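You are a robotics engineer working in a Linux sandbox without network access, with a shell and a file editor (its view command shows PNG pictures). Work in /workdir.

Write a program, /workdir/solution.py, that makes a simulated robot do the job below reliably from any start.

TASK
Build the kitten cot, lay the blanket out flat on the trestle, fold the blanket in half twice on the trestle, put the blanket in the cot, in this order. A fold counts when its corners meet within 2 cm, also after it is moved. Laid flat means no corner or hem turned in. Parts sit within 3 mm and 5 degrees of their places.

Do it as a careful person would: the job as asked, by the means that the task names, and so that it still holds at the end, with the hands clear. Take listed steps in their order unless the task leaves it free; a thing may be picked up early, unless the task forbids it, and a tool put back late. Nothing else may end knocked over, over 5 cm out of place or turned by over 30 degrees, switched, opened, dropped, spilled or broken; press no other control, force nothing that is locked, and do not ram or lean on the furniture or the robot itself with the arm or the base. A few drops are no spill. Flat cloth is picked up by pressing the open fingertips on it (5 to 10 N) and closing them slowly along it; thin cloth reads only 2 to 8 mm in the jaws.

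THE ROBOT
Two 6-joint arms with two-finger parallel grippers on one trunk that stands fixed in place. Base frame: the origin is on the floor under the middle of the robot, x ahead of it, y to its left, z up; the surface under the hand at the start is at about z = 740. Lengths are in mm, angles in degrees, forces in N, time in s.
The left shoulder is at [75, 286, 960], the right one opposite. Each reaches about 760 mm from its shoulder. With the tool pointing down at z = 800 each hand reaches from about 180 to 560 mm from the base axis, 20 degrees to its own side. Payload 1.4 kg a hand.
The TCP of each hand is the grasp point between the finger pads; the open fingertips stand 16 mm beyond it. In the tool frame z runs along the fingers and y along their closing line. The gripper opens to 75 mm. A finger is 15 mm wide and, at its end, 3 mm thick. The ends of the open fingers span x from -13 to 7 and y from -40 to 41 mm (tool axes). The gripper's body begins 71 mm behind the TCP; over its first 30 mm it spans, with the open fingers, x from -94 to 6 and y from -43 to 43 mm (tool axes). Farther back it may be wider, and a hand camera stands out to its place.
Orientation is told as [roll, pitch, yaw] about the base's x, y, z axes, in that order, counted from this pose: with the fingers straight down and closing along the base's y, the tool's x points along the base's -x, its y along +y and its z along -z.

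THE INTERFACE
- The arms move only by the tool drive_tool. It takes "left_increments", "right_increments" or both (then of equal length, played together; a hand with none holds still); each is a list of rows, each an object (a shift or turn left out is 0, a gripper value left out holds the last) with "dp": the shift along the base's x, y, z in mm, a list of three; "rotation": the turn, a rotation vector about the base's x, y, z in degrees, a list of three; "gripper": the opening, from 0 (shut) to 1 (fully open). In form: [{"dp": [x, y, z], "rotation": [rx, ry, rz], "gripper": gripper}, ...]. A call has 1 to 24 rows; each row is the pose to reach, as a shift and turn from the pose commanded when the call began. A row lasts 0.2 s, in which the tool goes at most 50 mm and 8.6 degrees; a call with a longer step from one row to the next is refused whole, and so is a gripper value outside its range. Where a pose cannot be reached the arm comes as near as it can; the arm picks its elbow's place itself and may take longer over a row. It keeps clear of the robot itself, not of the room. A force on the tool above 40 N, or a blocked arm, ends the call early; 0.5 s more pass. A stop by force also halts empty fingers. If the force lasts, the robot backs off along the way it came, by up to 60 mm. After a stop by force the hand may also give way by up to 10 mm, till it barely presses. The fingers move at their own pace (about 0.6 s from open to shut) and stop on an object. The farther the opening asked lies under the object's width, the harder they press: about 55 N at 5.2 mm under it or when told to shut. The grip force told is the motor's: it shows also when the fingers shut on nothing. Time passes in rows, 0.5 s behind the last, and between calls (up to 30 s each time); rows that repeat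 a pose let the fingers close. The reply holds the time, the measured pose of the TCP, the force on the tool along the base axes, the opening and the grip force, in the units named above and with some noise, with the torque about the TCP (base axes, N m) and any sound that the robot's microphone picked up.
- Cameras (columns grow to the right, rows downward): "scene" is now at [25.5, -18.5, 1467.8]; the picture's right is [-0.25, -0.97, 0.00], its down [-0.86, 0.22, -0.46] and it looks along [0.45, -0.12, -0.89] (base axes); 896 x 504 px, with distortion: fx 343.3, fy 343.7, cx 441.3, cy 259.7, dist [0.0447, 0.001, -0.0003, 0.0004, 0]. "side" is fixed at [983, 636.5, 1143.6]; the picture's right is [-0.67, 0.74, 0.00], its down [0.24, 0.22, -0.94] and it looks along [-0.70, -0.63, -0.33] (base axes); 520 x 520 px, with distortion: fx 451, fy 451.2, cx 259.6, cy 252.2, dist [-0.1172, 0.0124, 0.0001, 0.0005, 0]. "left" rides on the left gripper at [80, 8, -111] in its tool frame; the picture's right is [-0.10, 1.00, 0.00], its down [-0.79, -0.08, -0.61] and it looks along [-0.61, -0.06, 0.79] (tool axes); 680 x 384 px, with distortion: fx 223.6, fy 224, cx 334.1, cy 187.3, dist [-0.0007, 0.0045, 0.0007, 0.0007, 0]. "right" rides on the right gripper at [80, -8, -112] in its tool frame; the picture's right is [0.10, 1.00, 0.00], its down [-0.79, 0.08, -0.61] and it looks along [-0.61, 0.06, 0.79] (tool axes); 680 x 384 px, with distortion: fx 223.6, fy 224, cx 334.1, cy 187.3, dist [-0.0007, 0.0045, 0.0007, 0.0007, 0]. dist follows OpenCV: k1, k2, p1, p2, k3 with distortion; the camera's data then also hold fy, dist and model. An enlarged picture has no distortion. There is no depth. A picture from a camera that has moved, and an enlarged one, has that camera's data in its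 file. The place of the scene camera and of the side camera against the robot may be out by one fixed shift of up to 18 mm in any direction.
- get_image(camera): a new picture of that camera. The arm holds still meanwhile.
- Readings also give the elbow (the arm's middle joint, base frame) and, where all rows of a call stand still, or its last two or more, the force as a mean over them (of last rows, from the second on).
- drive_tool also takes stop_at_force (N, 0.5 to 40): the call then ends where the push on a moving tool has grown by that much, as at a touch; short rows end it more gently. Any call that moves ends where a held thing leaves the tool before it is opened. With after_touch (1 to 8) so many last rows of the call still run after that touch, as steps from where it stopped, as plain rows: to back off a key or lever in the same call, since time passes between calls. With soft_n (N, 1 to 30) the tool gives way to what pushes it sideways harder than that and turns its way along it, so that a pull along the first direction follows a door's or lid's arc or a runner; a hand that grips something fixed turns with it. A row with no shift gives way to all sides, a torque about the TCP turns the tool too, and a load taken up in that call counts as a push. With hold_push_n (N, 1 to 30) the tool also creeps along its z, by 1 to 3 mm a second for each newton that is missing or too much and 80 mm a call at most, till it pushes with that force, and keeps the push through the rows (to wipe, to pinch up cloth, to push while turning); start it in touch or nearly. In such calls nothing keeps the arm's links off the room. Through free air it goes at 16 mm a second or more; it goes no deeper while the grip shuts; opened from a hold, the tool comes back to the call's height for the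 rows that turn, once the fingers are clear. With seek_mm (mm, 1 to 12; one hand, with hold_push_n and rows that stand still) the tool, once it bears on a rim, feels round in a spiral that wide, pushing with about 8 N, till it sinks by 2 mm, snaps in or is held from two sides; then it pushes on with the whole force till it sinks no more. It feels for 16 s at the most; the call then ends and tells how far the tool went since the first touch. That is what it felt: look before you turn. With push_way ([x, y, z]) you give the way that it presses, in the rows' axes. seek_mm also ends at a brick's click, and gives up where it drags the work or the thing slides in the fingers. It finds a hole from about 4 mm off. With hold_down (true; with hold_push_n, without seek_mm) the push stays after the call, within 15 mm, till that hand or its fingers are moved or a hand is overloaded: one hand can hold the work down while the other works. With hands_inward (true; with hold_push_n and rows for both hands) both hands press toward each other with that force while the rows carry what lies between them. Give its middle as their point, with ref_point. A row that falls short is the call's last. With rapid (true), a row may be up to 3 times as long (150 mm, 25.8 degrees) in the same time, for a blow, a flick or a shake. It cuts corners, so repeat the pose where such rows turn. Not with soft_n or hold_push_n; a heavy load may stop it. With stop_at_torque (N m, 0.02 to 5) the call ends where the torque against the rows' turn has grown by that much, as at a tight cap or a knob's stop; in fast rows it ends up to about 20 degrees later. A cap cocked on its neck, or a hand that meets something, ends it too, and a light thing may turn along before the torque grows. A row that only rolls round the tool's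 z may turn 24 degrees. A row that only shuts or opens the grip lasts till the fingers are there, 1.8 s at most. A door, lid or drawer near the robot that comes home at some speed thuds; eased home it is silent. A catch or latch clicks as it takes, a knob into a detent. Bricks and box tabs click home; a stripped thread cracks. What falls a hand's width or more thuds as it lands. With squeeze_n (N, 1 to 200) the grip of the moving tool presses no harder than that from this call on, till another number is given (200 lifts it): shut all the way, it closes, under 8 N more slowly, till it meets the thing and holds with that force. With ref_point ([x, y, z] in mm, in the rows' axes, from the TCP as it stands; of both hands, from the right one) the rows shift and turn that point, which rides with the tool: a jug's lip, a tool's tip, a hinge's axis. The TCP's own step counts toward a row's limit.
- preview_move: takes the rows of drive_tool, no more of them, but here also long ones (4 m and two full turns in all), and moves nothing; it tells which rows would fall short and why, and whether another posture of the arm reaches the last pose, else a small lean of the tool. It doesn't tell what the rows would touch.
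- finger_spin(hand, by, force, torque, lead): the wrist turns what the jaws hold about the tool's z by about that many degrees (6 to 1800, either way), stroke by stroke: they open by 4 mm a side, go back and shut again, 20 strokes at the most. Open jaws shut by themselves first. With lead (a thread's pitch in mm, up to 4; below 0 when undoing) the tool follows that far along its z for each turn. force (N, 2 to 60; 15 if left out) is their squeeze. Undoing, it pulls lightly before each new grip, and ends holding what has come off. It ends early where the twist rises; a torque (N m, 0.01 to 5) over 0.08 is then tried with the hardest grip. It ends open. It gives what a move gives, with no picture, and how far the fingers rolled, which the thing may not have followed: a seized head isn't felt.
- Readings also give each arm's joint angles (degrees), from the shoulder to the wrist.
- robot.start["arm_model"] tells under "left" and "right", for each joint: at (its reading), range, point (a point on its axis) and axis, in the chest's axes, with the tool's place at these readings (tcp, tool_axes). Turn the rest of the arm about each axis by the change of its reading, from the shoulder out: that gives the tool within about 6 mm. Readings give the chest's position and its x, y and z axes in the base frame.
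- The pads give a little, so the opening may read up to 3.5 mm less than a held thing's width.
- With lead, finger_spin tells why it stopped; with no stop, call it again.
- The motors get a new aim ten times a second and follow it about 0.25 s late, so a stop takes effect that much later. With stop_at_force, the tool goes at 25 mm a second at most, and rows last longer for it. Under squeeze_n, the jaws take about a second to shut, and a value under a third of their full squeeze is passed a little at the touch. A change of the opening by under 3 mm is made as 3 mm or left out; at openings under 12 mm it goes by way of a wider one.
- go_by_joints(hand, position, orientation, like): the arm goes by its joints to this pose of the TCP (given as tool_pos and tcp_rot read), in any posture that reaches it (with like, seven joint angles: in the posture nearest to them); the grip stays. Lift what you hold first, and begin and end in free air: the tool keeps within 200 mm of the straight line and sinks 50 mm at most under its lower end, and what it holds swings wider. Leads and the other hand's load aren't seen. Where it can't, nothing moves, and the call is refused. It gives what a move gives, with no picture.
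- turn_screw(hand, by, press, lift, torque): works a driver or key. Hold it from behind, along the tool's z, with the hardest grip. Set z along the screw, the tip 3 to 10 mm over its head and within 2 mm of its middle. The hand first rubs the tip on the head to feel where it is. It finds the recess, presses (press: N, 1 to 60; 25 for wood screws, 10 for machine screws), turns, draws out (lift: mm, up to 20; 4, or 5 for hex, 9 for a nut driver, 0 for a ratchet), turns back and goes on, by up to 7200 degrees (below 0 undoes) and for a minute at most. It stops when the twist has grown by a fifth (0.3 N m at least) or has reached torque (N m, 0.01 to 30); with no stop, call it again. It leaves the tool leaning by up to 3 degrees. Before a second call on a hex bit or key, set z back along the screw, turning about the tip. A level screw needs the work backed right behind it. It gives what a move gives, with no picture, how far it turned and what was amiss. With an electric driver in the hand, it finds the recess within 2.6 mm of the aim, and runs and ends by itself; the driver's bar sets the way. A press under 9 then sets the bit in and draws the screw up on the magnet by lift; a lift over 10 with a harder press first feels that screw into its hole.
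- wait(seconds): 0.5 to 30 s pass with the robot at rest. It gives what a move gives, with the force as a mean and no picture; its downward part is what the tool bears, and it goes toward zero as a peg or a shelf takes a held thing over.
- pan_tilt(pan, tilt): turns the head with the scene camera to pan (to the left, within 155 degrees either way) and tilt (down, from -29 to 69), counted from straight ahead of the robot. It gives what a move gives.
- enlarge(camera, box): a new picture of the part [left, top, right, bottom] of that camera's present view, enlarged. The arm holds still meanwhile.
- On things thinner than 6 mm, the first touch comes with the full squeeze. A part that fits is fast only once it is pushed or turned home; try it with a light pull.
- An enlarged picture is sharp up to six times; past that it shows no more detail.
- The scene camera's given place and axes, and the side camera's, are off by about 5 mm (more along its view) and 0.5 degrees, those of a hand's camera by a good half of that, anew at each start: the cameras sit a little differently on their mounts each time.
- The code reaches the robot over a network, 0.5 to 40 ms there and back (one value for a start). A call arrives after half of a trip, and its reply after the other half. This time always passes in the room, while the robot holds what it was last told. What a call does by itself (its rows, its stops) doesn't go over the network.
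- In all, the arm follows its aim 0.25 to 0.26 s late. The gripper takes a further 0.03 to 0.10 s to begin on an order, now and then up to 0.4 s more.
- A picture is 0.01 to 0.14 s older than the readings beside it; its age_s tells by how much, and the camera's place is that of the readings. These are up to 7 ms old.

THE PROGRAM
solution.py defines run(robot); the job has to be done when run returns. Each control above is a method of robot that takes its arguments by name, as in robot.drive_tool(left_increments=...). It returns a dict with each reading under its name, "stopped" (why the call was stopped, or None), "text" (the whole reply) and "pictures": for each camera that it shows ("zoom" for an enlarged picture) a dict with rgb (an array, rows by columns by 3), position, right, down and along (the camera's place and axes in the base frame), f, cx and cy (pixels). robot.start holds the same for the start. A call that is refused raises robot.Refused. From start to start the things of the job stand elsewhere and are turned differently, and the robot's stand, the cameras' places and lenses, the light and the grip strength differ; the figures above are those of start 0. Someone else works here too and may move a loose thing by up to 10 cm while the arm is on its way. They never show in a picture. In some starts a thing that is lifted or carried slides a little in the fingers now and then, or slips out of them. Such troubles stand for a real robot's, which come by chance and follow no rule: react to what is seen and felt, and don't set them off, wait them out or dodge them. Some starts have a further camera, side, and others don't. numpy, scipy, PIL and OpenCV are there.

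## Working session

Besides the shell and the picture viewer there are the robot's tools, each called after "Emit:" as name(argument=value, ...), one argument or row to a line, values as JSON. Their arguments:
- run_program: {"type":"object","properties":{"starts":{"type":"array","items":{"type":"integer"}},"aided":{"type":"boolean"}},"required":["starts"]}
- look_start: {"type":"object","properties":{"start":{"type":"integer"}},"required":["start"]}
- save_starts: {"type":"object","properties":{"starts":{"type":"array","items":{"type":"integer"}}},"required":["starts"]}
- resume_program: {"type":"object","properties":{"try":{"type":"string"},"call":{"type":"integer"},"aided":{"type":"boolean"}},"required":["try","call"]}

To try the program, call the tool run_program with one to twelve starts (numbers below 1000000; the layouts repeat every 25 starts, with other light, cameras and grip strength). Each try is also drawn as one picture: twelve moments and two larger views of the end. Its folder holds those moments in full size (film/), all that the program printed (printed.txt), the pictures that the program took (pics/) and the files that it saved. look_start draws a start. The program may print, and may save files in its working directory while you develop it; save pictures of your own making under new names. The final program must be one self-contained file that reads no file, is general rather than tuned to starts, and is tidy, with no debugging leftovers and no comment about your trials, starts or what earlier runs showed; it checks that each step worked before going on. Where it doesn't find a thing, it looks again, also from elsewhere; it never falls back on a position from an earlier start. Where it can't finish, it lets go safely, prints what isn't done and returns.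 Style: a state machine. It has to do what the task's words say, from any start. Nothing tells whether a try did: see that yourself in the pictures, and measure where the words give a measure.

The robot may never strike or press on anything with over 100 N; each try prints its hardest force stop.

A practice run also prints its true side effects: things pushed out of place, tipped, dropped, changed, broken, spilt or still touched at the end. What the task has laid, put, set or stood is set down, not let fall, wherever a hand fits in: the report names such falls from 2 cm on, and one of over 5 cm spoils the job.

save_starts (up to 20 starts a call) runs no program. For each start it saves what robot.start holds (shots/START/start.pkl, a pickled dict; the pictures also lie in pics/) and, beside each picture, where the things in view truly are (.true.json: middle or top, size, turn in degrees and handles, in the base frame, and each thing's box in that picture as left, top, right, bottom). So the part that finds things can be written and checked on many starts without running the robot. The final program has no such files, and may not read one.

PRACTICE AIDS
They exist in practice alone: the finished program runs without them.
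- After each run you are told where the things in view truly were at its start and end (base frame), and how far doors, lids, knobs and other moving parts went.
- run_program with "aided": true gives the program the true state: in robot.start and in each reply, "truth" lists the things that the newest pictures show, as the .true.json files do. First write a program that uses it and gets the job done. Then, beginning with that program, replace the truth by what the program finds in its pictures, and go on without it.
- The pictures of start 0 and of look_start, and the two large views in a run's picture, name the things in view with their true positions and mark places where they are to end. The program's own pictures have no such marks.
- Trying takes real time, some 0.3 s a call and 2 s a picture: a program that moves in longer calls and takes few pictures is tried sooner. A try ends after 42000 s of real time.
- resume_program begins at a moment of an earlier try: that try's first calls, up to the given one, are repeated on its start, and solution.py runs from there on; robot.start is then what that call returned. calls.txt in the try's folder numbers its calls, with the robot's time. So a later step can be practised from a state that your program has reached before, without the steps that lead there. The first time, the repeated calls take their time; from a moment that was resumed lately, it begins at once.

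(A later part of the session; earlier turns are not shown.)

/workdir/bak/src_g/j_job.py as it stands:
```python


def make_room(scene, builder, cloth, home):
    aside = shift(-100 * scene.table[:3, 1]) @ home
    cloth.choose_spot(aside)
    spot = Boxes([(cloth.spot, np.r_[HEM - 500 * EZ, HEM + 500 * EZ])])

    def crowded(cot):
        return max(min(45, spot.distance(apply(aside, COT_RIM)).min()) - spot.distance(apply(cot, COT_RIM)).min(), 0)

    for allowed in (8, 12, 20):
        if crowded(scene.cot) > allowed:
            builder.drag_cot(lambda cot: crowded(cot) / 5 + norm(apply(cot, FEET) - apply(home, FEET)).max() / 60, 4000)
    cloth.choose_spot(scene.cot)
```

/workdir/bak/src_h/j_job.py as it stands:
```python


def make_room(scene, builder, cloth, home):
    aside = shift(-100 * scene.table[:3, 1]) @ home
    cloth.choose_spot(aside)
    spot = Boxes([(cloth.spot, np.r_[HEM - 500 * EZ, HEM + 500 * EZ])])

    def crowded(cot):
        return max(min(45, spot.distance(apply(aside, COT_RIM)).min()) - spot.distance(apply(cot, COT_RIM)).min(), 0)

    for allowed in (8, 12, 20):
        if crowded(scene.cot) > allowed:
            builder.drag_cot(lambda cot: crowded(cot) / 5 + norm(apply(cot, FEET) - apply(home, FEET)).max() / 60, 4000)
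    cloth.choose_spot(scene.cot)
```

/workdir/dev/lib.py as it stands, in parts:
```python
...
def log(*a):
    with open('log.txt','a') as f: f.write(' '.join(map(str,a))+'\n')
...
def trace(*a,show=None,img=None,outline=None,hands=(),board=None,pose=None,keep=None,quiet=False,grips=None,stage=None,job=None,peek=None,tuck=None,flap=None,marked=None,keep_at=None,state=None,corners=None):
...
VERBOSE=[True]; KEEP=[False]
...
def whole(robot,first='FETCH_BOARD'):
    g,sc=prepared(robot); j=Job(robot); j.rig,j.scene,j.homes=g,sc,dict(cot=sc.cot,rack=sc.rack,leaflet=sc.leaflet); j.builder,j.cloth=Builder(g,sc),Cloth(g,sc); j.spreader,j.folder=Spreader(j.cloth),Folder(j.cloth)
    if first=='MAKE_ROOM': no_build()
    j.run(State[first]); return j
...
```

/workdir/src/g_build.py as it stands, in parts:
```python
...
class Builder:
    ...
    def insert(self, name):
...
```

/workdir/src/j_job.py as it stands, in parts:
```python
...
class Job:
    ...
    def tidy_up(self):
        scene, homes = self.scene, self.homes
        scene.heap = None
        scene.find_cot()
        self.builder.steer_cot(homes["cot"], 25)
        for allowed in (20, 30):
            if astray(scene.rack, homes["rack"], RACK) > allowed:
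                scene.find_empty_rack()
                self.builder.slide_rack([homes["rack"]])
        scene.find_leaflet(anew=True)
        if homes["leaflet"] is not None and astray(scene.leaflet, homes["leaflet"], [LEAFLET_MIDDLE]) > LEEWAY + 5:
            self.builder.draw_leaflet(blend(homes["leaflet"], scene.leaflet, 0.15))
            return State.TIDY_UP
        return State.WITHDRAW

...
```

View /tmp/m.png

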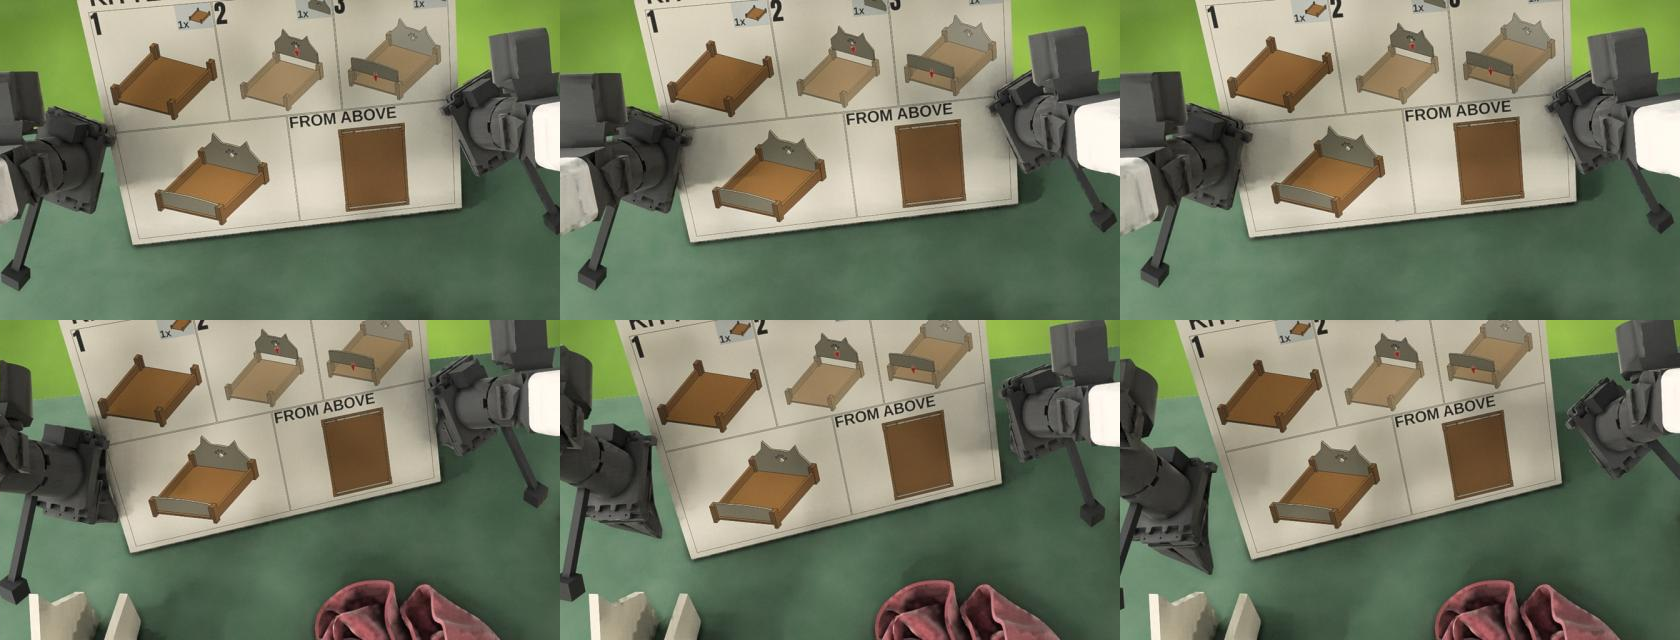

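```bash
cd /workdir && sed -i 's/self.builder.draw_leaflet(blend(homes\["leaflet"\], scene.leaflet, 0.15))/self.builder.draw_leaflet(homes["leaflet"])/' src/j_job.py && cat src/i_fold.py
```

```text
# ---------------------------------------------------------------- folding

Q = dict(crease=25, deep=43, lead={1: (-13, -9.5, 0), -1: (7, -13, 0)}, lead2={1: (9, 0, 0), -1: (-6, -15, 0)}, ldepth=55, rslant=20, inset=18, splay=45, nod=30, short=26, drag=20, low=22, aside=3, gap=36, tilt=30, stroke=15)


def rectangle(outline, way):
    """Where the four sides of an outline meet, counter-clockwise from the near right as seen along a heading."""
    points = outline.points[:, :2]
    box = cv2.boxPoints(cv2.minAreaRect(points.astype(np.float32))).astype(float)
    box = np.array([box[np.argmax(unit(box - box.mean(0)) @ toward(way + angle)[:2])] for angle in (-135, -45, 45, 135)])

    def side(start, end, across):
        run, inset = (points - start) @ unit(end - start), (points - start) @ unit(across - start)
        near = points[(inset < 50) & (run > 35) & (run < 120)]
        if len(near) < 10:
            raise Trouble("the blanket doesn't lie as a rectangle")
        x, y, *point = cv2.fitLine(near.astype(np.float32), cv2.DIST_HUBER, 0, 0.01, 0.01).ravel()
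        return -y, x, np.dot((-y, x), point)

    lines = np.array([(side(corner, before, after), side(corner, after, before))
                      for before, corner, after in zip(np.roll(box, 1, 0), box, np.roll(box, -1, 0))])
    return np.array([at_height(np.linalg.solve(pair[:, :2], pair[:, 2]), TABLE_Z) for pair in lines])


def misfit(outline, way, size):
    """By how many mm an outline's sides miss a size, and by how many it strays from sharp corners and fair sides."""
    if abs(outline.area / np.prod(size) - 1) < 0.2:
        with contextlib.suppress(Trouble):
            corners = rectangle(outline, way)
            sides = np.roll(corners, -1, 0) - corners
            dents = np.abs(np.cross(unit(sides), outline.points[:, None] - corners)[..., 2]).min(1)
            gaps = norm((outline.points[:, None] - corners)[..., :2]).min(0)
            trace("misfit", norm(sides), dents.max(), gaps)
            return np.abs(norm(sides) - np.tile(size, 2)).max(), max(dents.max() / 2, gaps.max())
    return np.inf, np.inf


def layer_corners(picture, window):
    """The corners of stacked layers in a grid of points that runs outward along both hems.

    First comes that of the top layer, whose smooth face lies innermost, then those that stick out of the outline.
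    """
    pixels, outward = picture.pixels(window), np.indices(window.shape[:2]).sum(0)
    rgb, shown = sample(cv2.GaussianBlur(picture.rgb, (0, 0), 0.6), pixels), picture.shows(pixels, 8)
    cloth, light = largest(sum(tints(rgb, 2.0)) > 0.2), np.log(rgb.sum(-1) + 30)
    if not 0.15 < (cloth & shown).mean() < 0.85:
        raise Unseen("the blanket's corner is not in the picture")
    edges = np.hypot(*np.gradient(ndimage.gaussian_filter(light, 1) - ndimage.gaussian_filter(light, 3)))
    faces = ndimage.label(opened(cloth & shown & (edges < 3.8 * np.percentile(edges[cloth & shown], 30)), 9))[0]
    top = faces == np.argmax(np.bincount(faces.ravel(), ((faces > 0) * np.exp(-outward / 24)).ravel()))
    rim = tuple(max(cv2.findContours(cloth.view(np.uint8), cv2.RETR_EXTERNAL, cv2.CHAIN_APPROX_NONE)[0], key=len)[:, 0, ::-1].T)
    tips = signal.find_peaks(outward[rim], prominence=3)[0]
    hem = window[5, 5] - window[0, 0]
    return np.r_[[window[top][np.argmax(outward[top])] + hem], window[rim][tips[shown[rim][tips]]]]


class Fold:
    """The way of the hands that bring one edge of the lying blanket over onto the opposite one.

    corners run counter-clockwise from the right end of the edge that is lifted, as seen along the fold;
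    sides tells for each hand whether it takes the left end (1) or the right one (-1).
    On its way up, the edge draws the rest of the blanket after it by a drag. Close to the robot's body it is pinched farther in.
    """

    def __init__(self, outline, corners, sides, layers, drag, body):
        self.outline, self.sides, self.layers, self.drag = outline, sides, layers, drag
        run = corners[[1, 2]].mean(0) - corners[[0, 3]].mean(0)
        self.way, self.length = heading(run), norm(run)
        self.starts = {hand: corners[(3 + 3 * side) // 2] for hand, side in sides.items()}
        self.ends = {hand: corners[(3 + side) // 2] for hand, side in sides.items()}
        self.flaps, self.nips = {}, {}
        for hand, side in sides.items():
            loose, deeper = layers > 1 and side > 0, max(34 - body.distance(self.starts[hand] + 120 * EZ), 0) * (layers == 1)
            self.flaps[hand] = 19 + 4 * layers + deeper
            self.nips[hand] = corner_nip(self.starts[hand] + deeper * toward(self.way), self.way - 45 * side,
                                         Q["deep"] if loose else 38 + 6 * layers, step=P["step"] * loose).facing(self.way)

    def point(self, hand, corners, run, up):
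        """The fingers at a crease gather more cloth, so they come down farther in."""
        inset = Q["inset"] + 22 * (corners is self.ends and self.layers > 1 > self.sides[hand])
        return corners[hand] + turn(EZ, self.way) @ (run, -self.sides[hand] * inset, up)

    def station(self, hand, point, share, **options):
        """The fingers turn from the hanging cloth to the lying one as the share of it that lies grows."""
        side = self.sides[hand]
        care = (np.array([0.4, 0.15, 0.25]) + 0.5 * (share == 1)) * (1.4 ** side if self.layers > 1 else 1)
        return Station(point, self.way + Q["splay"] * side * share, -Q["nod"] * share, care, sway=-25 * side * (1 - share), **options)

    def tug(self):
        return {hand: [Station(self.point(hand, self.starts, 6, 24), nip.closing, care=(0.6, 0.3, 0.6), margin=4, give=15)]
                for hand, nip in self.nips.items()}

    def lift(self):
        lying, stations = self.length / 2 + 25, {}
        line = self.length - self.drag - lying - 42
        for hand, flap in self.flaps.items():
            free = self.length - flap
            high = np.interp(lying, *trailing(free, np.linspace(0, free - 1, 50)))
            course = [(12 + line / 4, 0.4 * high), (0.6 * line, 0.75 * high), (line, high), (line + 10, free - lying + 35)]
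            stations[hand] = [self.station(hand, self.point(hand, self.starts, *stop), 0, give=30) for stop in course]
            stations[hand][-1].shown = np.concatenate([np.linspace(*self.ends.values(), 3) - (self.drag + back) * toward(self.way) for back in (0, 30, 90)])
        return stations

    def descent(self, drag=0.0):
        stations = {}
        for hand, flap in self.flaps.items():
            free = self.length / 2 - flap
            course = [(*trailing(free, share * free, 0.25), share) for share in (0, 0.15, 0.4, 0.65)] + [(free, 11, 1)]
            stations[hand] = [self.station(hand, self.point(hand, self.ends, run - drag - self.length / 2, up + 6 * self.layers), share,
                                           opening=20, margin=4, give=0) for run, up, share in course]
        return stations

    def course(self):
        return {hand: self.lift()[hand][2:] + row[2::2] for hand, row in self.descent(self.drag).items()}

    def slide(self, hand, outline, drag):
        """How the corner that a hand is to meet has slid."""
        offsets = self.ends[hand] - self.outline.points
        return outline.follow(self.outline, (norm(offsets) < 260) & (offsets @ toward(self.way) < 160), shift(-drag * toward(self.way)))

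    def gauge(self, hand, outline, hold):
        """Measures the flap in a hand by how far the taut cloth reaches from it."""
        with contextlib.suppress(Unseen):
            end = apply(self.slide(hand, outline, 18), self.ends[hand])
            flap = (self.ends[hand] - self.starts[hand] - end + hold) @ toward(self.way)
            self.flaps[hand] += 0.4 * self.layers * (np.clip(flap, 12, 55) - self.flaps[hand])
        trace("flap", hand, self.flaps[hand], flap=(self, hand, outline, hold))

    def aim(self, outline, leads):
        """Follows the corners that are to be met, and gives them; a hidden one is taken to have slid like the other."""
        slides = {}
        for hand in HANDS:
            with contextlib.suppress(Unseen):
                slides[hand] = self.slide(hand, outline, self.drag)
                slides.setdefault(OTHER[hand], slides[hand])
        if not slides:
            raise Unseen("too little of the blanket's hem is in sight")
        self.way += np.mean([heading(slide[:3, 0]) for slide in slides.values()])
        met = {hand: apply(slides[hand], self.ends[hand]) for hand in HANDS}
        self.ends = {hand: met[hand] + turn(EZ, self.way) @ leads[side] for hand, side in self.sides.items()}
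        return met


class Transfer:
    """The way of the hands that carry the folded blanket by the ends of its open long edge and lay it across the cot.

    The right hand scoops up the four corners while the left one pins the layers behind them.
    """

    def __init__(self, outline, corners):
        way, rim = heading(corners[[0, 3]].mean(0) - corners[1:3].mean(0)), outline.picture.raised(outline.points, TABLE_Z + 12)
        low, high = np.percentile(rim @ turn(EZ, way), (5, 95), 0)
        self.start, self.length = frame(turn(EZ, way)) @ shift(low[0], (low[1] + high[1]) / 2, TABLE_Z), high[0] - low[0]
        self.inward, self.slants = way - 45, {"left": 45, "right": -Q["rslant"]}
        self.corner = apex(rim, self.inward)
        right = self.corner + 16 * toward(way - 90)
        self.pin = right + (P["scoop"] + Q["gap"]) * toward(way + self.slants["right"])
        self.nips = {"left": corner_nip(apex(rim, way + 45), way + self.slants["left"], Q["ldepth"], care=(2, 1, 4), step=P["rise"]),
                     "right": corner_nip(right, way + self.slants["right"], P["scoop"], care=(1, 2, 4), step=P["rise"])}
        self.holds = {hand: apply(inverse(self.start), nip.point) for hand, nip in self.nips.items()}
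        self.hanging, self.last = self.length - self.holds["right"][0] + 17, (self.holds["right"][0] - Q["short"], Q["low"])

    def slide(self):
        """The slide that brings the four corners within reach of the scoop and leaves room for the cot on their right."""
        reach = at_height(self.corner - 55 * toward(self.inward) - ARM_BASE["right"], 0)
        wanted = np.maximum(reach, 150 * EY)
        return wanted * min(475 / norm(wanted), 1) - reach

    def bed(self, cot):
        """Where in the cot the held edge is to lie."""
        return min((cot @ frame(turn(EZ, way)) @ shift(10 - self.length / 2, -Q["aside"], COT_FLOOR) for way in (-90, 90)), key=lambda bed: bed[0, 0])

    def strain(self, cot):
        """How far the hands must stretch, huddle up to the body or turn, to lay the blanket in a cot that stands so."""
        bed = self.bed(cot)
        points = apply(bed, [[(run, hold[1], 0) for run in (self.length, 30)] for hold in self.holds.values()])
        reach = norm((points - [[ARM_BASE[hand]] for hand in self.holds])[..., :2])
        return (((np.maximum(reach - 560, 0) / 50) ** 2 + (np.maximum(270 - points[..., 0], 0) / 25) ** 2).sum()
                + ((heading(-bed[:3, 0]) + 12) / 15) ** 2)

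    def stations(self, place, course):
        """Near the ground, the fingers turn so that the corners can fall flat from them."""
        way, stations = heading(place[:3, 0]), {hand: [] for hand in HANDS}
        for run, up in course:
            low = np.clip(1.3 - up / 100, 0, 1)
            left, right = (apply(place, hold + (run - self.holds["right"][0], 0, up)) for hold in self.holds.values())
            options = dict(nod=Q["tilt"] * low, opening=20, margin=2, give=30 * (low == 0))
            stations["left"].append(Station(left + max(28 - up, 0) * EZ, way + self.slants["left"] * low, care=(0.6, 0.2, 0.4), **options))
            stations["right"].append(Station(right, way + self.slants["right"] * low, care=(0.7, 0.4, 0.6), sway=15 * (low - 1), **options))
        return stations

    def peel(self):
        return self.stations(self.start, [(100, 110)])

    def lift(self, cot):
        rise = self.stations(self.start, [(0.6 * self.length, self.hanging - 20), (0.6 * self.length, self.hanging + 110)])
        over = self.stations(self.bed(cot), [(0.6 * self.length, self.hanging + 85), (self.length + Q["drag"], self.hanging + 55)])
        return {hand: rise[hand] + over[hand] for hand in HANDS}

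    def descent(self, cot):
        course = [trailing(self.hanging, share * self.hanging) for share in (0.01, 0.2, 0.4, 0.6, 0.75)]
        course = [(self.length + Q["drag"] - run, up) for run, up in course if up > Q["low"] + 10]
        return self.stations(self.bed(cot), course + [self.last])

    def course(self, cot):
        """The stations that decide how to take hold; the right hand's camera is to be on the outside."""
        stations = {hand: self.lift(cot)[hand][1::2] + self.descent(cot)[hand][2:3] + self.descent(cot)[hand][-1:] for hand in HANDS}
        stations["right"][-1].flips = (0,)
        return stations

    def vacated(self):
        """The patch of the trestle that comes into view as the four corners are lifted off it."""
        patch = block(np.arange(6, 40, 2), np.arange(-30, 31, 2), [3])
        return self.corner + patch[np.abs(patch[:, 1]) < patch[:, 0]] @ turn(EZ, self.inward).T


class Folder:
    """Folds the flat blanket twice and lays it in the cot."""

    def __init__(self, cloth):
        self.cloth, self.rig, self.scene = cloth, cloth.rig, cloth.scene
        self.covered = None

    def peer(self, points, upward):
        """A close-up of some points by a hand's camera, from as near to a direction as an arm can manage."""
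        rig, centre, best = self.rig, points.mean(0), (np.inf, None, None)
        turns, heights = attitudes(range(-180, 180, 15), *[range(-72, 73, 12)] * 2)[1], np.arange(140, 300, 30)[:, None]
        for slant, hand in itertools.product((0, 0.25, 0.5, 0.8), HANDS):
            if best[0] < 3 + 12 * slant:
                break
            view, aside = rig.hand_views[hand], slant * unit(at_height(ARM_BASE[hand] - centre, 0))
            poses = np.array([frame(turns, centre + height * (upward + aside) - turns @ view.eye) for height in heights])
            offsets = norm((view.pixels((centre - poses[..., None, :3, 3]) @ turns)[..., 0, :] - (335, 90)) / (110, 20))
            poses, costs = poses[offsets < 2], (offsets ** 2 + heights / 100 + 12 * slant)[offsets < 2]
            costs += strain(rig, hand, poses, self.scene.boxes(), 75, 20) + np.abs(solve_arm(hand, poses)[0] - rig.posture(hand)).max(1) / 100
            if costs.min() < best[0]:
                best = costs.min(), hand, poses[np.argmin(costs)]
        cost, hand, pose = best
        if not np.isfinite(cost):
            raise Trouble("the blanket's corners can't be looked at")
        trace("peer", hand, cost, pose[:3, 3], pose[:3, 2])
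        self.scene.make_way(hand, [pose])
        rig.travel({hand: pose}, self.scene.boxes(), {hand: 75})
        return rig.close_up(points, 0, hand)

    def mismatch(self, outline, inward, layers, ground=TABLE_Z):
        """How far apart the corners of the layers are, at the corner of an outline from which a heading leads inward.

        The hem of a single layer shows on another only when it is seen from outside.
        """
        level, runs = ground + 3 * layers, np.arange(-52, 30, 1 / 3)
        window = (at_height(apex(outline.picture.raised(outline.points, level + layers), inward), level)
                  + np.dstack(np.meshgrid(runs, runs)) @ [toward(inward + 135), toward(inward - 135)])
        picture = self.peer(window[::35, ::35].reshape(-1, 3), EZ - 0.42 * (layers == 2) * toward(inward))
        corners = layer_corners(picture, window)
        trace("layers", corners=(picture, window, corners))
        corners[:1] = picture.raised(corners[:1], ground + 6 * layers)
        trace("mismatch", layers, inward, norm((corners[:, None] - corners)[..., :2]).max())
        return norm((corners[:, None] - corners)[..., :2]).max()

    def fold(self, folds, leads):
        """Makes the easiest of some folds; leads tell how far the corners are to land from those that are seen."""
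        cloth, rig = self.cloth, self.rig
        fold = min(folds, key=lambda fold: cloth.effort(fold.nips, fold.course())) if folds[1:] else folds[0]
        trace("fold", fold.sides, fold.ends)
        cloth.take(fold.nips, fold.course())
        cloth.carry(fold.tug(), pace=0.3)
        with contextlib.suppress(Unseen):
            outline = cloth.look()
            for hand in HANDS:
                fold.gauge(hand, outline, tip(rig.pose(hand)))
        cloth.carry(fold.lift(), pace=0.4)
        self.covered = fold.aim(cloth.look(), leads)["right"]
        cloth.lower(cloth.plan(fold.descent(), cloth.flips)[0],
                    {hand: (1 - side * (fold.layers - 1)) / 2 for hand, side in fold.sides.items()})
        trace("stage", stage=(cloth, fold), keep_at=(self, fold))
        cloth.let_go({hand: 15 * toward(fold.way + 45 * side) for hand, side in fold.sides.items()})

    def fold_once(self, outline, corners):
        """Folds the near half onto the far one, which it first draws within reach of both hands."""
        crease, back = (corners[[0, 3]] + corners[[1, 2]]) / 2, unit(corners[0] - corners[1])
        nearest = np.interp(corners[3, 1], (250, 300), (305, 255))
        drag = max(drag for drag in range(30, 221, 5) if drag == 30 or (self.scene.on_table(crease + drag * back, 45).all()
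                                                                        and (crease + drag * back)[:, 0].min() > nearest))
        self.fold([Fold(outline, corners, {"left": 1, "right": -1}, 1, drag, self.scene.body)], Q["lead"])

    def fold_twice(self, outline, corners):
        """Folds the left half onto the right one, aiming between the corner that was covered and the outline's."""
        axes = turn(EZ, heading(corners[1] - corners[2]))
        rim = (outline.picture.raised(outline.points, TABLE_Z + 6) - corners[1]) @ axes
        seen = corners[1] + axes @ (*rim[norm(rim) < norm(rim).min() + 30, :2].max(0) - (12, 8), 0)
        corners[1] = (seen + (self.covered if norm(self.covered - seen) < 22 else seen)) / 2 + axes @ (6, 4, 0)
        drag = np.clip(-40 - corners[1, 1], 30, LONG / 2 - 15)
        self.fold([Fold(outline, np.roll(corners, 1, 0), {"left": side, "right": -side}, 2, drag, self.scene.body) for side in (1, -1)], Q["lead2"])

    def draw_near(self, transfer):
        """Slides the folded blanket over the trestle; the soft arm trails its command by some way."""
        with self.cloth.pinned("left", transfer.corner + 130 * toward(transfer.inward), transfer.inward):
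            self.rig.move({"left": shift(transfer.slide() + 25 * unit(transfer.slide())) @ self.rig.goal["left"]}, pace=0.3)

    def tuck_in(self, transfer):
        """Lays the folded blanket in the cot; tells where in the cot its four corners are."""
        cloth, rig, cot = self.cloth, self.rig, self.scene.cot
        for hand, flip in cloth.plan(approaches(transfer.nips, transfer.course(cot)))[1].items():
            transfer.nips[hand].flips = (flip,)
        with cloth.pinned("left", transfer.pin, transfer.inward):
            cloth.take({"right": transfer.nips["right"]})
        picture = rig.close_up(transfer.vacated(), 90, "right")
        left_behind = sample(colour_masks(picture)["cloth"].astype(np.float32), picture.pixels(transfer.vacated())).mean()
        trace("taken", left_behind, tuck=cloth, marked=(picture, transfer.vacated()))
        if left_behind > 0.15:
            cloth.carry({"right": transfer.stations(transfer.start, [transfer.last])["right"]}, pace=0.4)
            raise Trouble("a layer of the blanket was left behind")
        cloth.take({"left": transfer.nips["left"]})
        cloth.carry(transfer.peel(), pace=0.4)
        trace("peeled", tuck=cloth)
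        cloth.carry(transfer.lift(cot), pace=0.4)
        rig.stay(HANDS, bias=rig.sag(HANDS, 0.7), rows=4)
        trace("over", tuck=cloth, keep_at=(self, transfer))
        return self.lay_in(transfer)

    def lay_in(self, transfer):
        cloth, rig, cot = self.cloth, self.rig, self.scene.cot
        cloth.carry(transfer.descent(cot), pace=0.4)
        trace("laid", tuck=cloth)
        out = heading(transfer.bed(cot)[:3, 0]) + 180
        cloth.let_go({hand: Q["stroke"] * toward(out + slant) for hand, slant in transfer.slants.items()})
        return apply(inverse(cot) @ transfer.bed(cot), transfer.holds["right"])
```

```bash
cd /workdir && sed -n '/^def fold_state/,/^def [a-eg-z]/p' dev/lib.py | cut -c1-330 | head -16; for r in 126 127 128; do echo RUN $r; grep -h "^FOLD2\|^FOLDCOT" runs/${r}_start*/log.txt | cut -c1-90; done
```

```text
def fold_state(c,o,tag):
    """offsets from the bottom corner: along the long side outward, across outward, height"""
    C=np.array(SPY[0].T['blanket']['own_corners'],float); way=c.way() if tag!='COT' else heading(c.scene.cot[:3,1]*np.sign(c.scene.cot[0,1])); R=rectangle(o,way); sides=norm(np.roll(R,-1,0)-R).astype(int)
    u=unit(R[1]+R[0]-R[2]-R[3]); A=np.array([u,np.cross(EZ,u),EZ]).T; rel=lambda i,j:((C[c.ids[i]]-at_height(C[c.ids[j]],740))@A).round().astype(int).tolist()
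    if tag=='FLAT': c.ids=[int(np.argmin(norm(C-r))) for r in R]; D=(C[c.ids]-R)[:,:2]; c.off=np.r_[np.median(D,0),0]; log('FOLD0',sides,norm(D-np.median(D,0)).astype(int),C[c.ids,2].astype(int)-740,SPY[0].T['blanket']['lies_open']); return R
    if tag=='1': log('FOLD1',sides,'A',rel(3,2),'B',rel(0,1))
    else: log('FOLD'+tag,sides,rel(0,1),rel(3,1),rel(2,1),'max',int(max(norm((a-b)[:2]) for a in C for b in C)))
    pickle.dump((tag,[{**o.picture.__dict__,'rgb':u8(o.picture)}],R,C[c.ids]),open(f'z{SPY[0].n:04d}.pkl','wb'))
    return R
FOLDER=[None]
def whole(robot,first='FETCH_BOARD'):
RUN 126
FOLD2 [209 262 213 252] [9, -8, 15] [-11, -4, 34] [-7, -8, 41] max 20
FOLD2 [201 256 210 258] [9, -8, 16] [-12, -6, 36] [-8, -9, 44] max 20
FOLDCOT [230 299 208 267] [10, -30, 48] [17, -40, 71] [2, -24, 56] max 44
FOLD2 [191 268 214 258] [9, 6, 11] [7, 3, 26] [-5, -10, 25] max 20
FOLD2 [190 261 209 257] [8, 7, 11] [8, 4, 25] [-4, -11, 26] max 22
FOLDCOT [215 289 213 273] [8, -2, 52] [10, -16, 64] [0, -22, 63] max 22
FOLD2 [196 275 216 254] [5, 11, 10] [21, 14, 19] [-5, 8, 22] max 27
FOLD2 [197 273 213 255] [5, 11, 10] [20, 14, 19] [-6, 5, 22] max 27
FOLD2 [198 271 212 254] [5, 12, 10] [19, 14, 19] [-7, 4, 22] max 28
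FOLDCOT [211 285 216 271] [9, 8, 38] [18, 7, 57] [-3, 7, 50] max 21
FOLDCOT [210 280 216 273] [8, 9, 36] [17, 6, 54] [-4, 7, 49] max 21
FOLD2 [197 271 217 253] [3, 18, 6] [16, 11, 15] [-1, -1, 29] max 21
FOLD2 [193 269 216 256] [2, 18, 6] [16, 10, 17] [-2, -3, 29] max 22
FOLDCOT [216 286 217 271] [4, 7, 34] [16, -6, 54] [-1, -4, 58] max 17
FOLD2 [204 257 213 259] [6, 2, 8] [0, 12, 20] [-7, 4, 22] max 13
FOLD2 [204 254 210 259] [6, 1, 9] [1, 8, 20] [-6, 0, 23] max 12
FOLDCOT [215 270 212 294] [1, -6, 37] [1, -2, 42] [-8, -2, 50] max 9
FOLDCOT [219 272 212 297] [2, -6, 37] [1, -1, 42] [-7, -1, 50] max 10
FOLD2 [200 269 212 253] [4, 0, 9] [11, 8, 10] [-7, -3, 26] max 21
FOLD2 [201 265 211 258] [3, 1, 9] [10, 9, 11] [-6, -3, 27] max 20
FOLDCOT [202 279 221 276] [8, -5, 32] [13, -7, 37] [-7, -5, 57] max 20
FOLDCOT [204 269 221 286] [7, -4, 31] [12, -6, 35] [-7, -5, 57] max 19
FOLD2 [188 259 197 254] [6, 10, 17] [-140, -213, 3] [-2, -5, 16] max 266
FOLD2 [195 245 194 255] [5, 10, 18] [-128, -222, 3] [-2, -5, 16] max 267
FOLDCOT [259 242 114 307] [18, 7, 40] [-82, -278, 31] [17, -21, 52] max 301
FOLD2 [208 278 214 257] [10, 11, 9] [35, 13, 7] [5, 10, 22] max 37
FOLD2 [201 270 213 257] [9, 11, 10] [34, 14, 8] [5, 10, 22] max 36
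FOLDCOT [210 291 211 268] [10, 6, 37] [24, -1, 60] [5, 2, 49] max 24
FOLDCOT [210 283 210 267] [10, 5, 36] [24, -1, 56] [5, 2, 48] max 24
FOLD2 [200 264 212 260] [5, 13, 15] [10, 10, 26] [-1, -2, 21] max 16
FOLD2 [196 259 210 260] [3, 12, 16] [10, 9, 26] [-2, -3, 21] max 17
FOLDCOT [203 270 203 271] [10, 10, 43] [14, 8, 52] [0, -2, 50] max 17
FOLD2 [212 262 217 259] [9, -3, 13] [-8, 6, 20] [-7, -13, 32] max 19
FOLD2 [209 260 214 260] [9, -2, 13] [-7, 6, 20] [-5, -13, 32] max 19
FOLDCOT [209 274 225 271] [15, -15, 42] [4, -6, 47] [0, -9, 58] max 21
FOLDCOT [211 269 229 270] [16, -15, 37] [5, -6, 45] [2, -9, 57] max 21
FOLD2 [206 270 210 260] [9, 6, 10] [-4, 18, 19] [-3, 7, 24] max 18
FOLD2 [204 266 208 261] [10, 6, 10] [-3, 18, 19] [-3, 5, 25] max 18
FOLDCOT [212 276 213 276] [13, -5, 45] [13, 2, 51] [3, -1, 53] max 14
FOLDCOT [215 280 212 278] [13, -5, 43] [13, 2, 49] [3, -1, 51] max 14
FOLD2 [205 269 207 261] [16, -9, 7] [10, -1, 20] [11, -22, 23] max 24
FOLD2 [202 262 205 259] [17, -8, 7] [10, 0, 20] [11, -21, 23] max 24
FOLDCOT [208 290 209 266] [15, -15, 50] [17, -13, 64] [9, -26, 65] max 27
FOLDCOT [206 297 210 273] [16, -14, 49] [18, -13, 63] [10, -27, 64] max 28
RUN 127
RUN 128
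FOLD2 [205 267 209 254] [4, -1, 15] [-2, 5, 18] [-14, -2, 26] max 18
FOLDCOT [217 280 218 263] [3, -7, 36] [4, -11, 45] [-15, -3, 57] max 20
FOLDCOT [217 272 215 267] [3, -7, 35] [4, -11, 42] [-15, -3, 56] max 20
FOLD2 [195 260 211 259] [2, 10, 10] [4, 6, 17] [-1, -11, 26] max 21
FOLD2 [216 264 213 258] [5, -3, 14] [-3, 7, 23] [-7, -1, 30] max 13
FOLDCOT [209 269 216 270] [4, -11, 37] [-2, -6, 40] [-9, -4, 55] max 14
FOLDCOT [210 265 215 269] [4, -11, 36] [-1, -6, 40] [-8, -4, 55] max 13
FOLD2 [206 262 213 260] [6, 3, 8] [8, 7, 13] [-10, -2, 22] max 20
FOLD2 [204 266 213 254] [2, 2, 8] [3, 10, 16] [-14, -5, 29] max 22
FOLD2 [204 276 210 251] [2, -1, 8] [20, -13, 19] [4, -9, 23] max 23
FOLD2 [205 280 212 252] [0, 0, 16] [11, 6, 22] [-16, -3, 33] max 28
FOLD2 [199 269 202 256] [4, 16, 15] [2, 8, 17] [-3, -14, 24] max 30
```

```bash
cd /workdir && sed -i 's/lead2={1: (9, 0, 0)/lead2={1: (10, 1, 0)/' src/i_fold.py && cat > solution.py <<'EOF'
import sys; sys.path.insert(0,'/workdir/dev')
from lib import *
@guard
def run(robot):
    VERBOSE[0]=False; CAP[0]=2000
    whole(robot); log('END')
EOF
sed -n '/^def prepared/,/^def [a-oq-z]/p' dev/lib.py | cut -c1-260; sed -n 86,96p dev/lib.py | cut -c1-300; df -h /workdir | tail -1
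```

```text
def prepared(robot):
    """dev: survey, cached per start number"""
    g=Rig(robot); sc=Scene(g); f=f'/workdir/dev/cache/{start_no()}.pkl'
    if os.path.exists(f):
        d=pickle.load(open(f,'rb')); sc.__dict__.update(d['scene']); g.gains,g.correction=d['gains'],d['correction']
        for h in HANDS: g.calibration[h]=Calibration(h,d['cal'][h]); g.goal[h]=g.pose(h)
        sc.body=Boxes((shift(np.mean(list(d['cal'].values()),0)[:3]),p) for p in BODY)
        g.reading=robot.pan_tilt(pan=d['pan'],tilt=55); sc.rest(which=2); g.look()
    else:
        sc.survey(); pan=[c[2]['pan'] for c in calls('.') if c[1]=='pan_tilt'][-1]
        pickle.dump(dict(scene={k:v for k,v in sc.__dict__.items() if k!='rig'},gains=g.gains,correction=g.correction,cal={h:g.calibration[h].values for h in HANDS},pan=pan),open(f,'wb'))
    return g,sc
def cut(f,a,b,new):
    if stage:
        c,f=stage; p=c.rig.close_up(np.array([e+turn(EZ,f.way)@v for e in f.ends.values() for v in block((50,-f.length/2-50),(-40,40),[0])]),0); C=np.array(s.T['blanket']['own_corners'],float)-c.off; A=turn(EZ,f.way); tips={h:tip(c.rig.pose(h)) for h in HANDS}
        pickle.dump(({**p.__dict__,'rgb':u8(p)},C,f,tips,{h:c.rig.joints(h) for h in HANDS}),open(f's{s.n:03d}.pkl','wb')); i=lambda v:np.round(v).astype(int).tolist()
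        for h in HANDS:
            near=C[np.abs((C-f.ends[h])@A[:,1])<90]; near=near[np.argsort(near[:,2])]
            a+=(h[0],'tip',i((tips[h]-f.ends[h])@A),'off',i((tips[h]-tip(c.rig.goal[h]))@A),'z',c.rig.goal[h][:3,2]@A,'C',i((near-f.ends[h])@A))
        img=cv2.resize(u8(p),(p.size[0]*400//p.size[1],400),interpolation=cv2.INTER_AREA)
    if job:
        j,st=job; c=j.cloth; tag={'FOLD_ONCE':'FLAT','CHECK_HALF':'1','CHECK_QUARTER':'2','CHECK_BED':'COT','WITHDRAW':'COT'}.get(st.name)
        if tag and not j.setbacks[st]:
            try: fold_state(c,c.look(apply(j.scene.cot,COT_RIM)) if tag=='COT' else j.outline,tag)
/dev/vda        252G  5.7G   76G   7% /
```

```bash
cd /workdir && grep -n "^def trace" -A6 dev/lib.py | cut -c1-300; grep -n "SystemError" dev/lib.py | cut -c1-200; grep -n "^def why" -A5 dev/lib.py | cut -c1-250
```

```text
62:def trace(*a,show=None,img=None,outline=None,hands=(),board=None,pose=None,keep=None,quiet=False,grips=None,stage=None,job=None,peek=None,tuck=None,flap=None,marked=None,keep_at=None,state=None,corners=None):
63-    s=SPY[0]
64-    if quiet: return
65-    if s is None: print(*map(fmt,a)); return
66-    tag=''
67-    if keep is not None and KEEP[0]:
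68-        pk=lambda p: {**p.__dict__,'rgb':u8(p)}
100:        if st.name in HALT or s.t>CAP[0]+200 and st.name!='CHECK_BED' or s.t>CAP[0] and st.name in('SPREAD','PASS_BOARD','FETCH_BOARD'): raise SystemError('halt')
270:        def stop(*a,**k): raise SystemError('halt')
222:def why(e): log('TROUBLE',str(e)[:150],[(t.name,t.lineno) for t in traceback.extract_tb(e.__traceback__)[1:]])
223-
224-VARY={}; _rng=np.random.default_rng()
225-def vary(VARY):
226-    d={}
227-    for k,v in VARY.items(): x=v[_rng.integers(len(v))]; d.update(zip(k.split(','),x) if ',' in k else {k:x})
```

```bash
cd /workdir && python3 - <<'EOF'
s=open('dev/lib.py').read()
s=s.replace("    if s is None: print(*map(fmt,a)); return\n    tag=''\n","    if s is None: print(*map(fmt,a)); return\n    tag=''\n    if LEAN[0]: stage=tuck=grips=peek=state=keep_at=None; hands=()\n",1)
s=s.replace("def trace(*a,show=None","LEAN=[False]\ndef trace(*a,show=None",1)
open('dev/lib.py','w').write(s)
EOF
sed -i 's/CAP\[0\]=2000/CAP[0]=2000; LEAN[0]=True/' solution.py; python3 -c "
import sys; sys.path.insert(0,'dev'); import solution; print(solution.LEAN)"
```

```text
[False]
```

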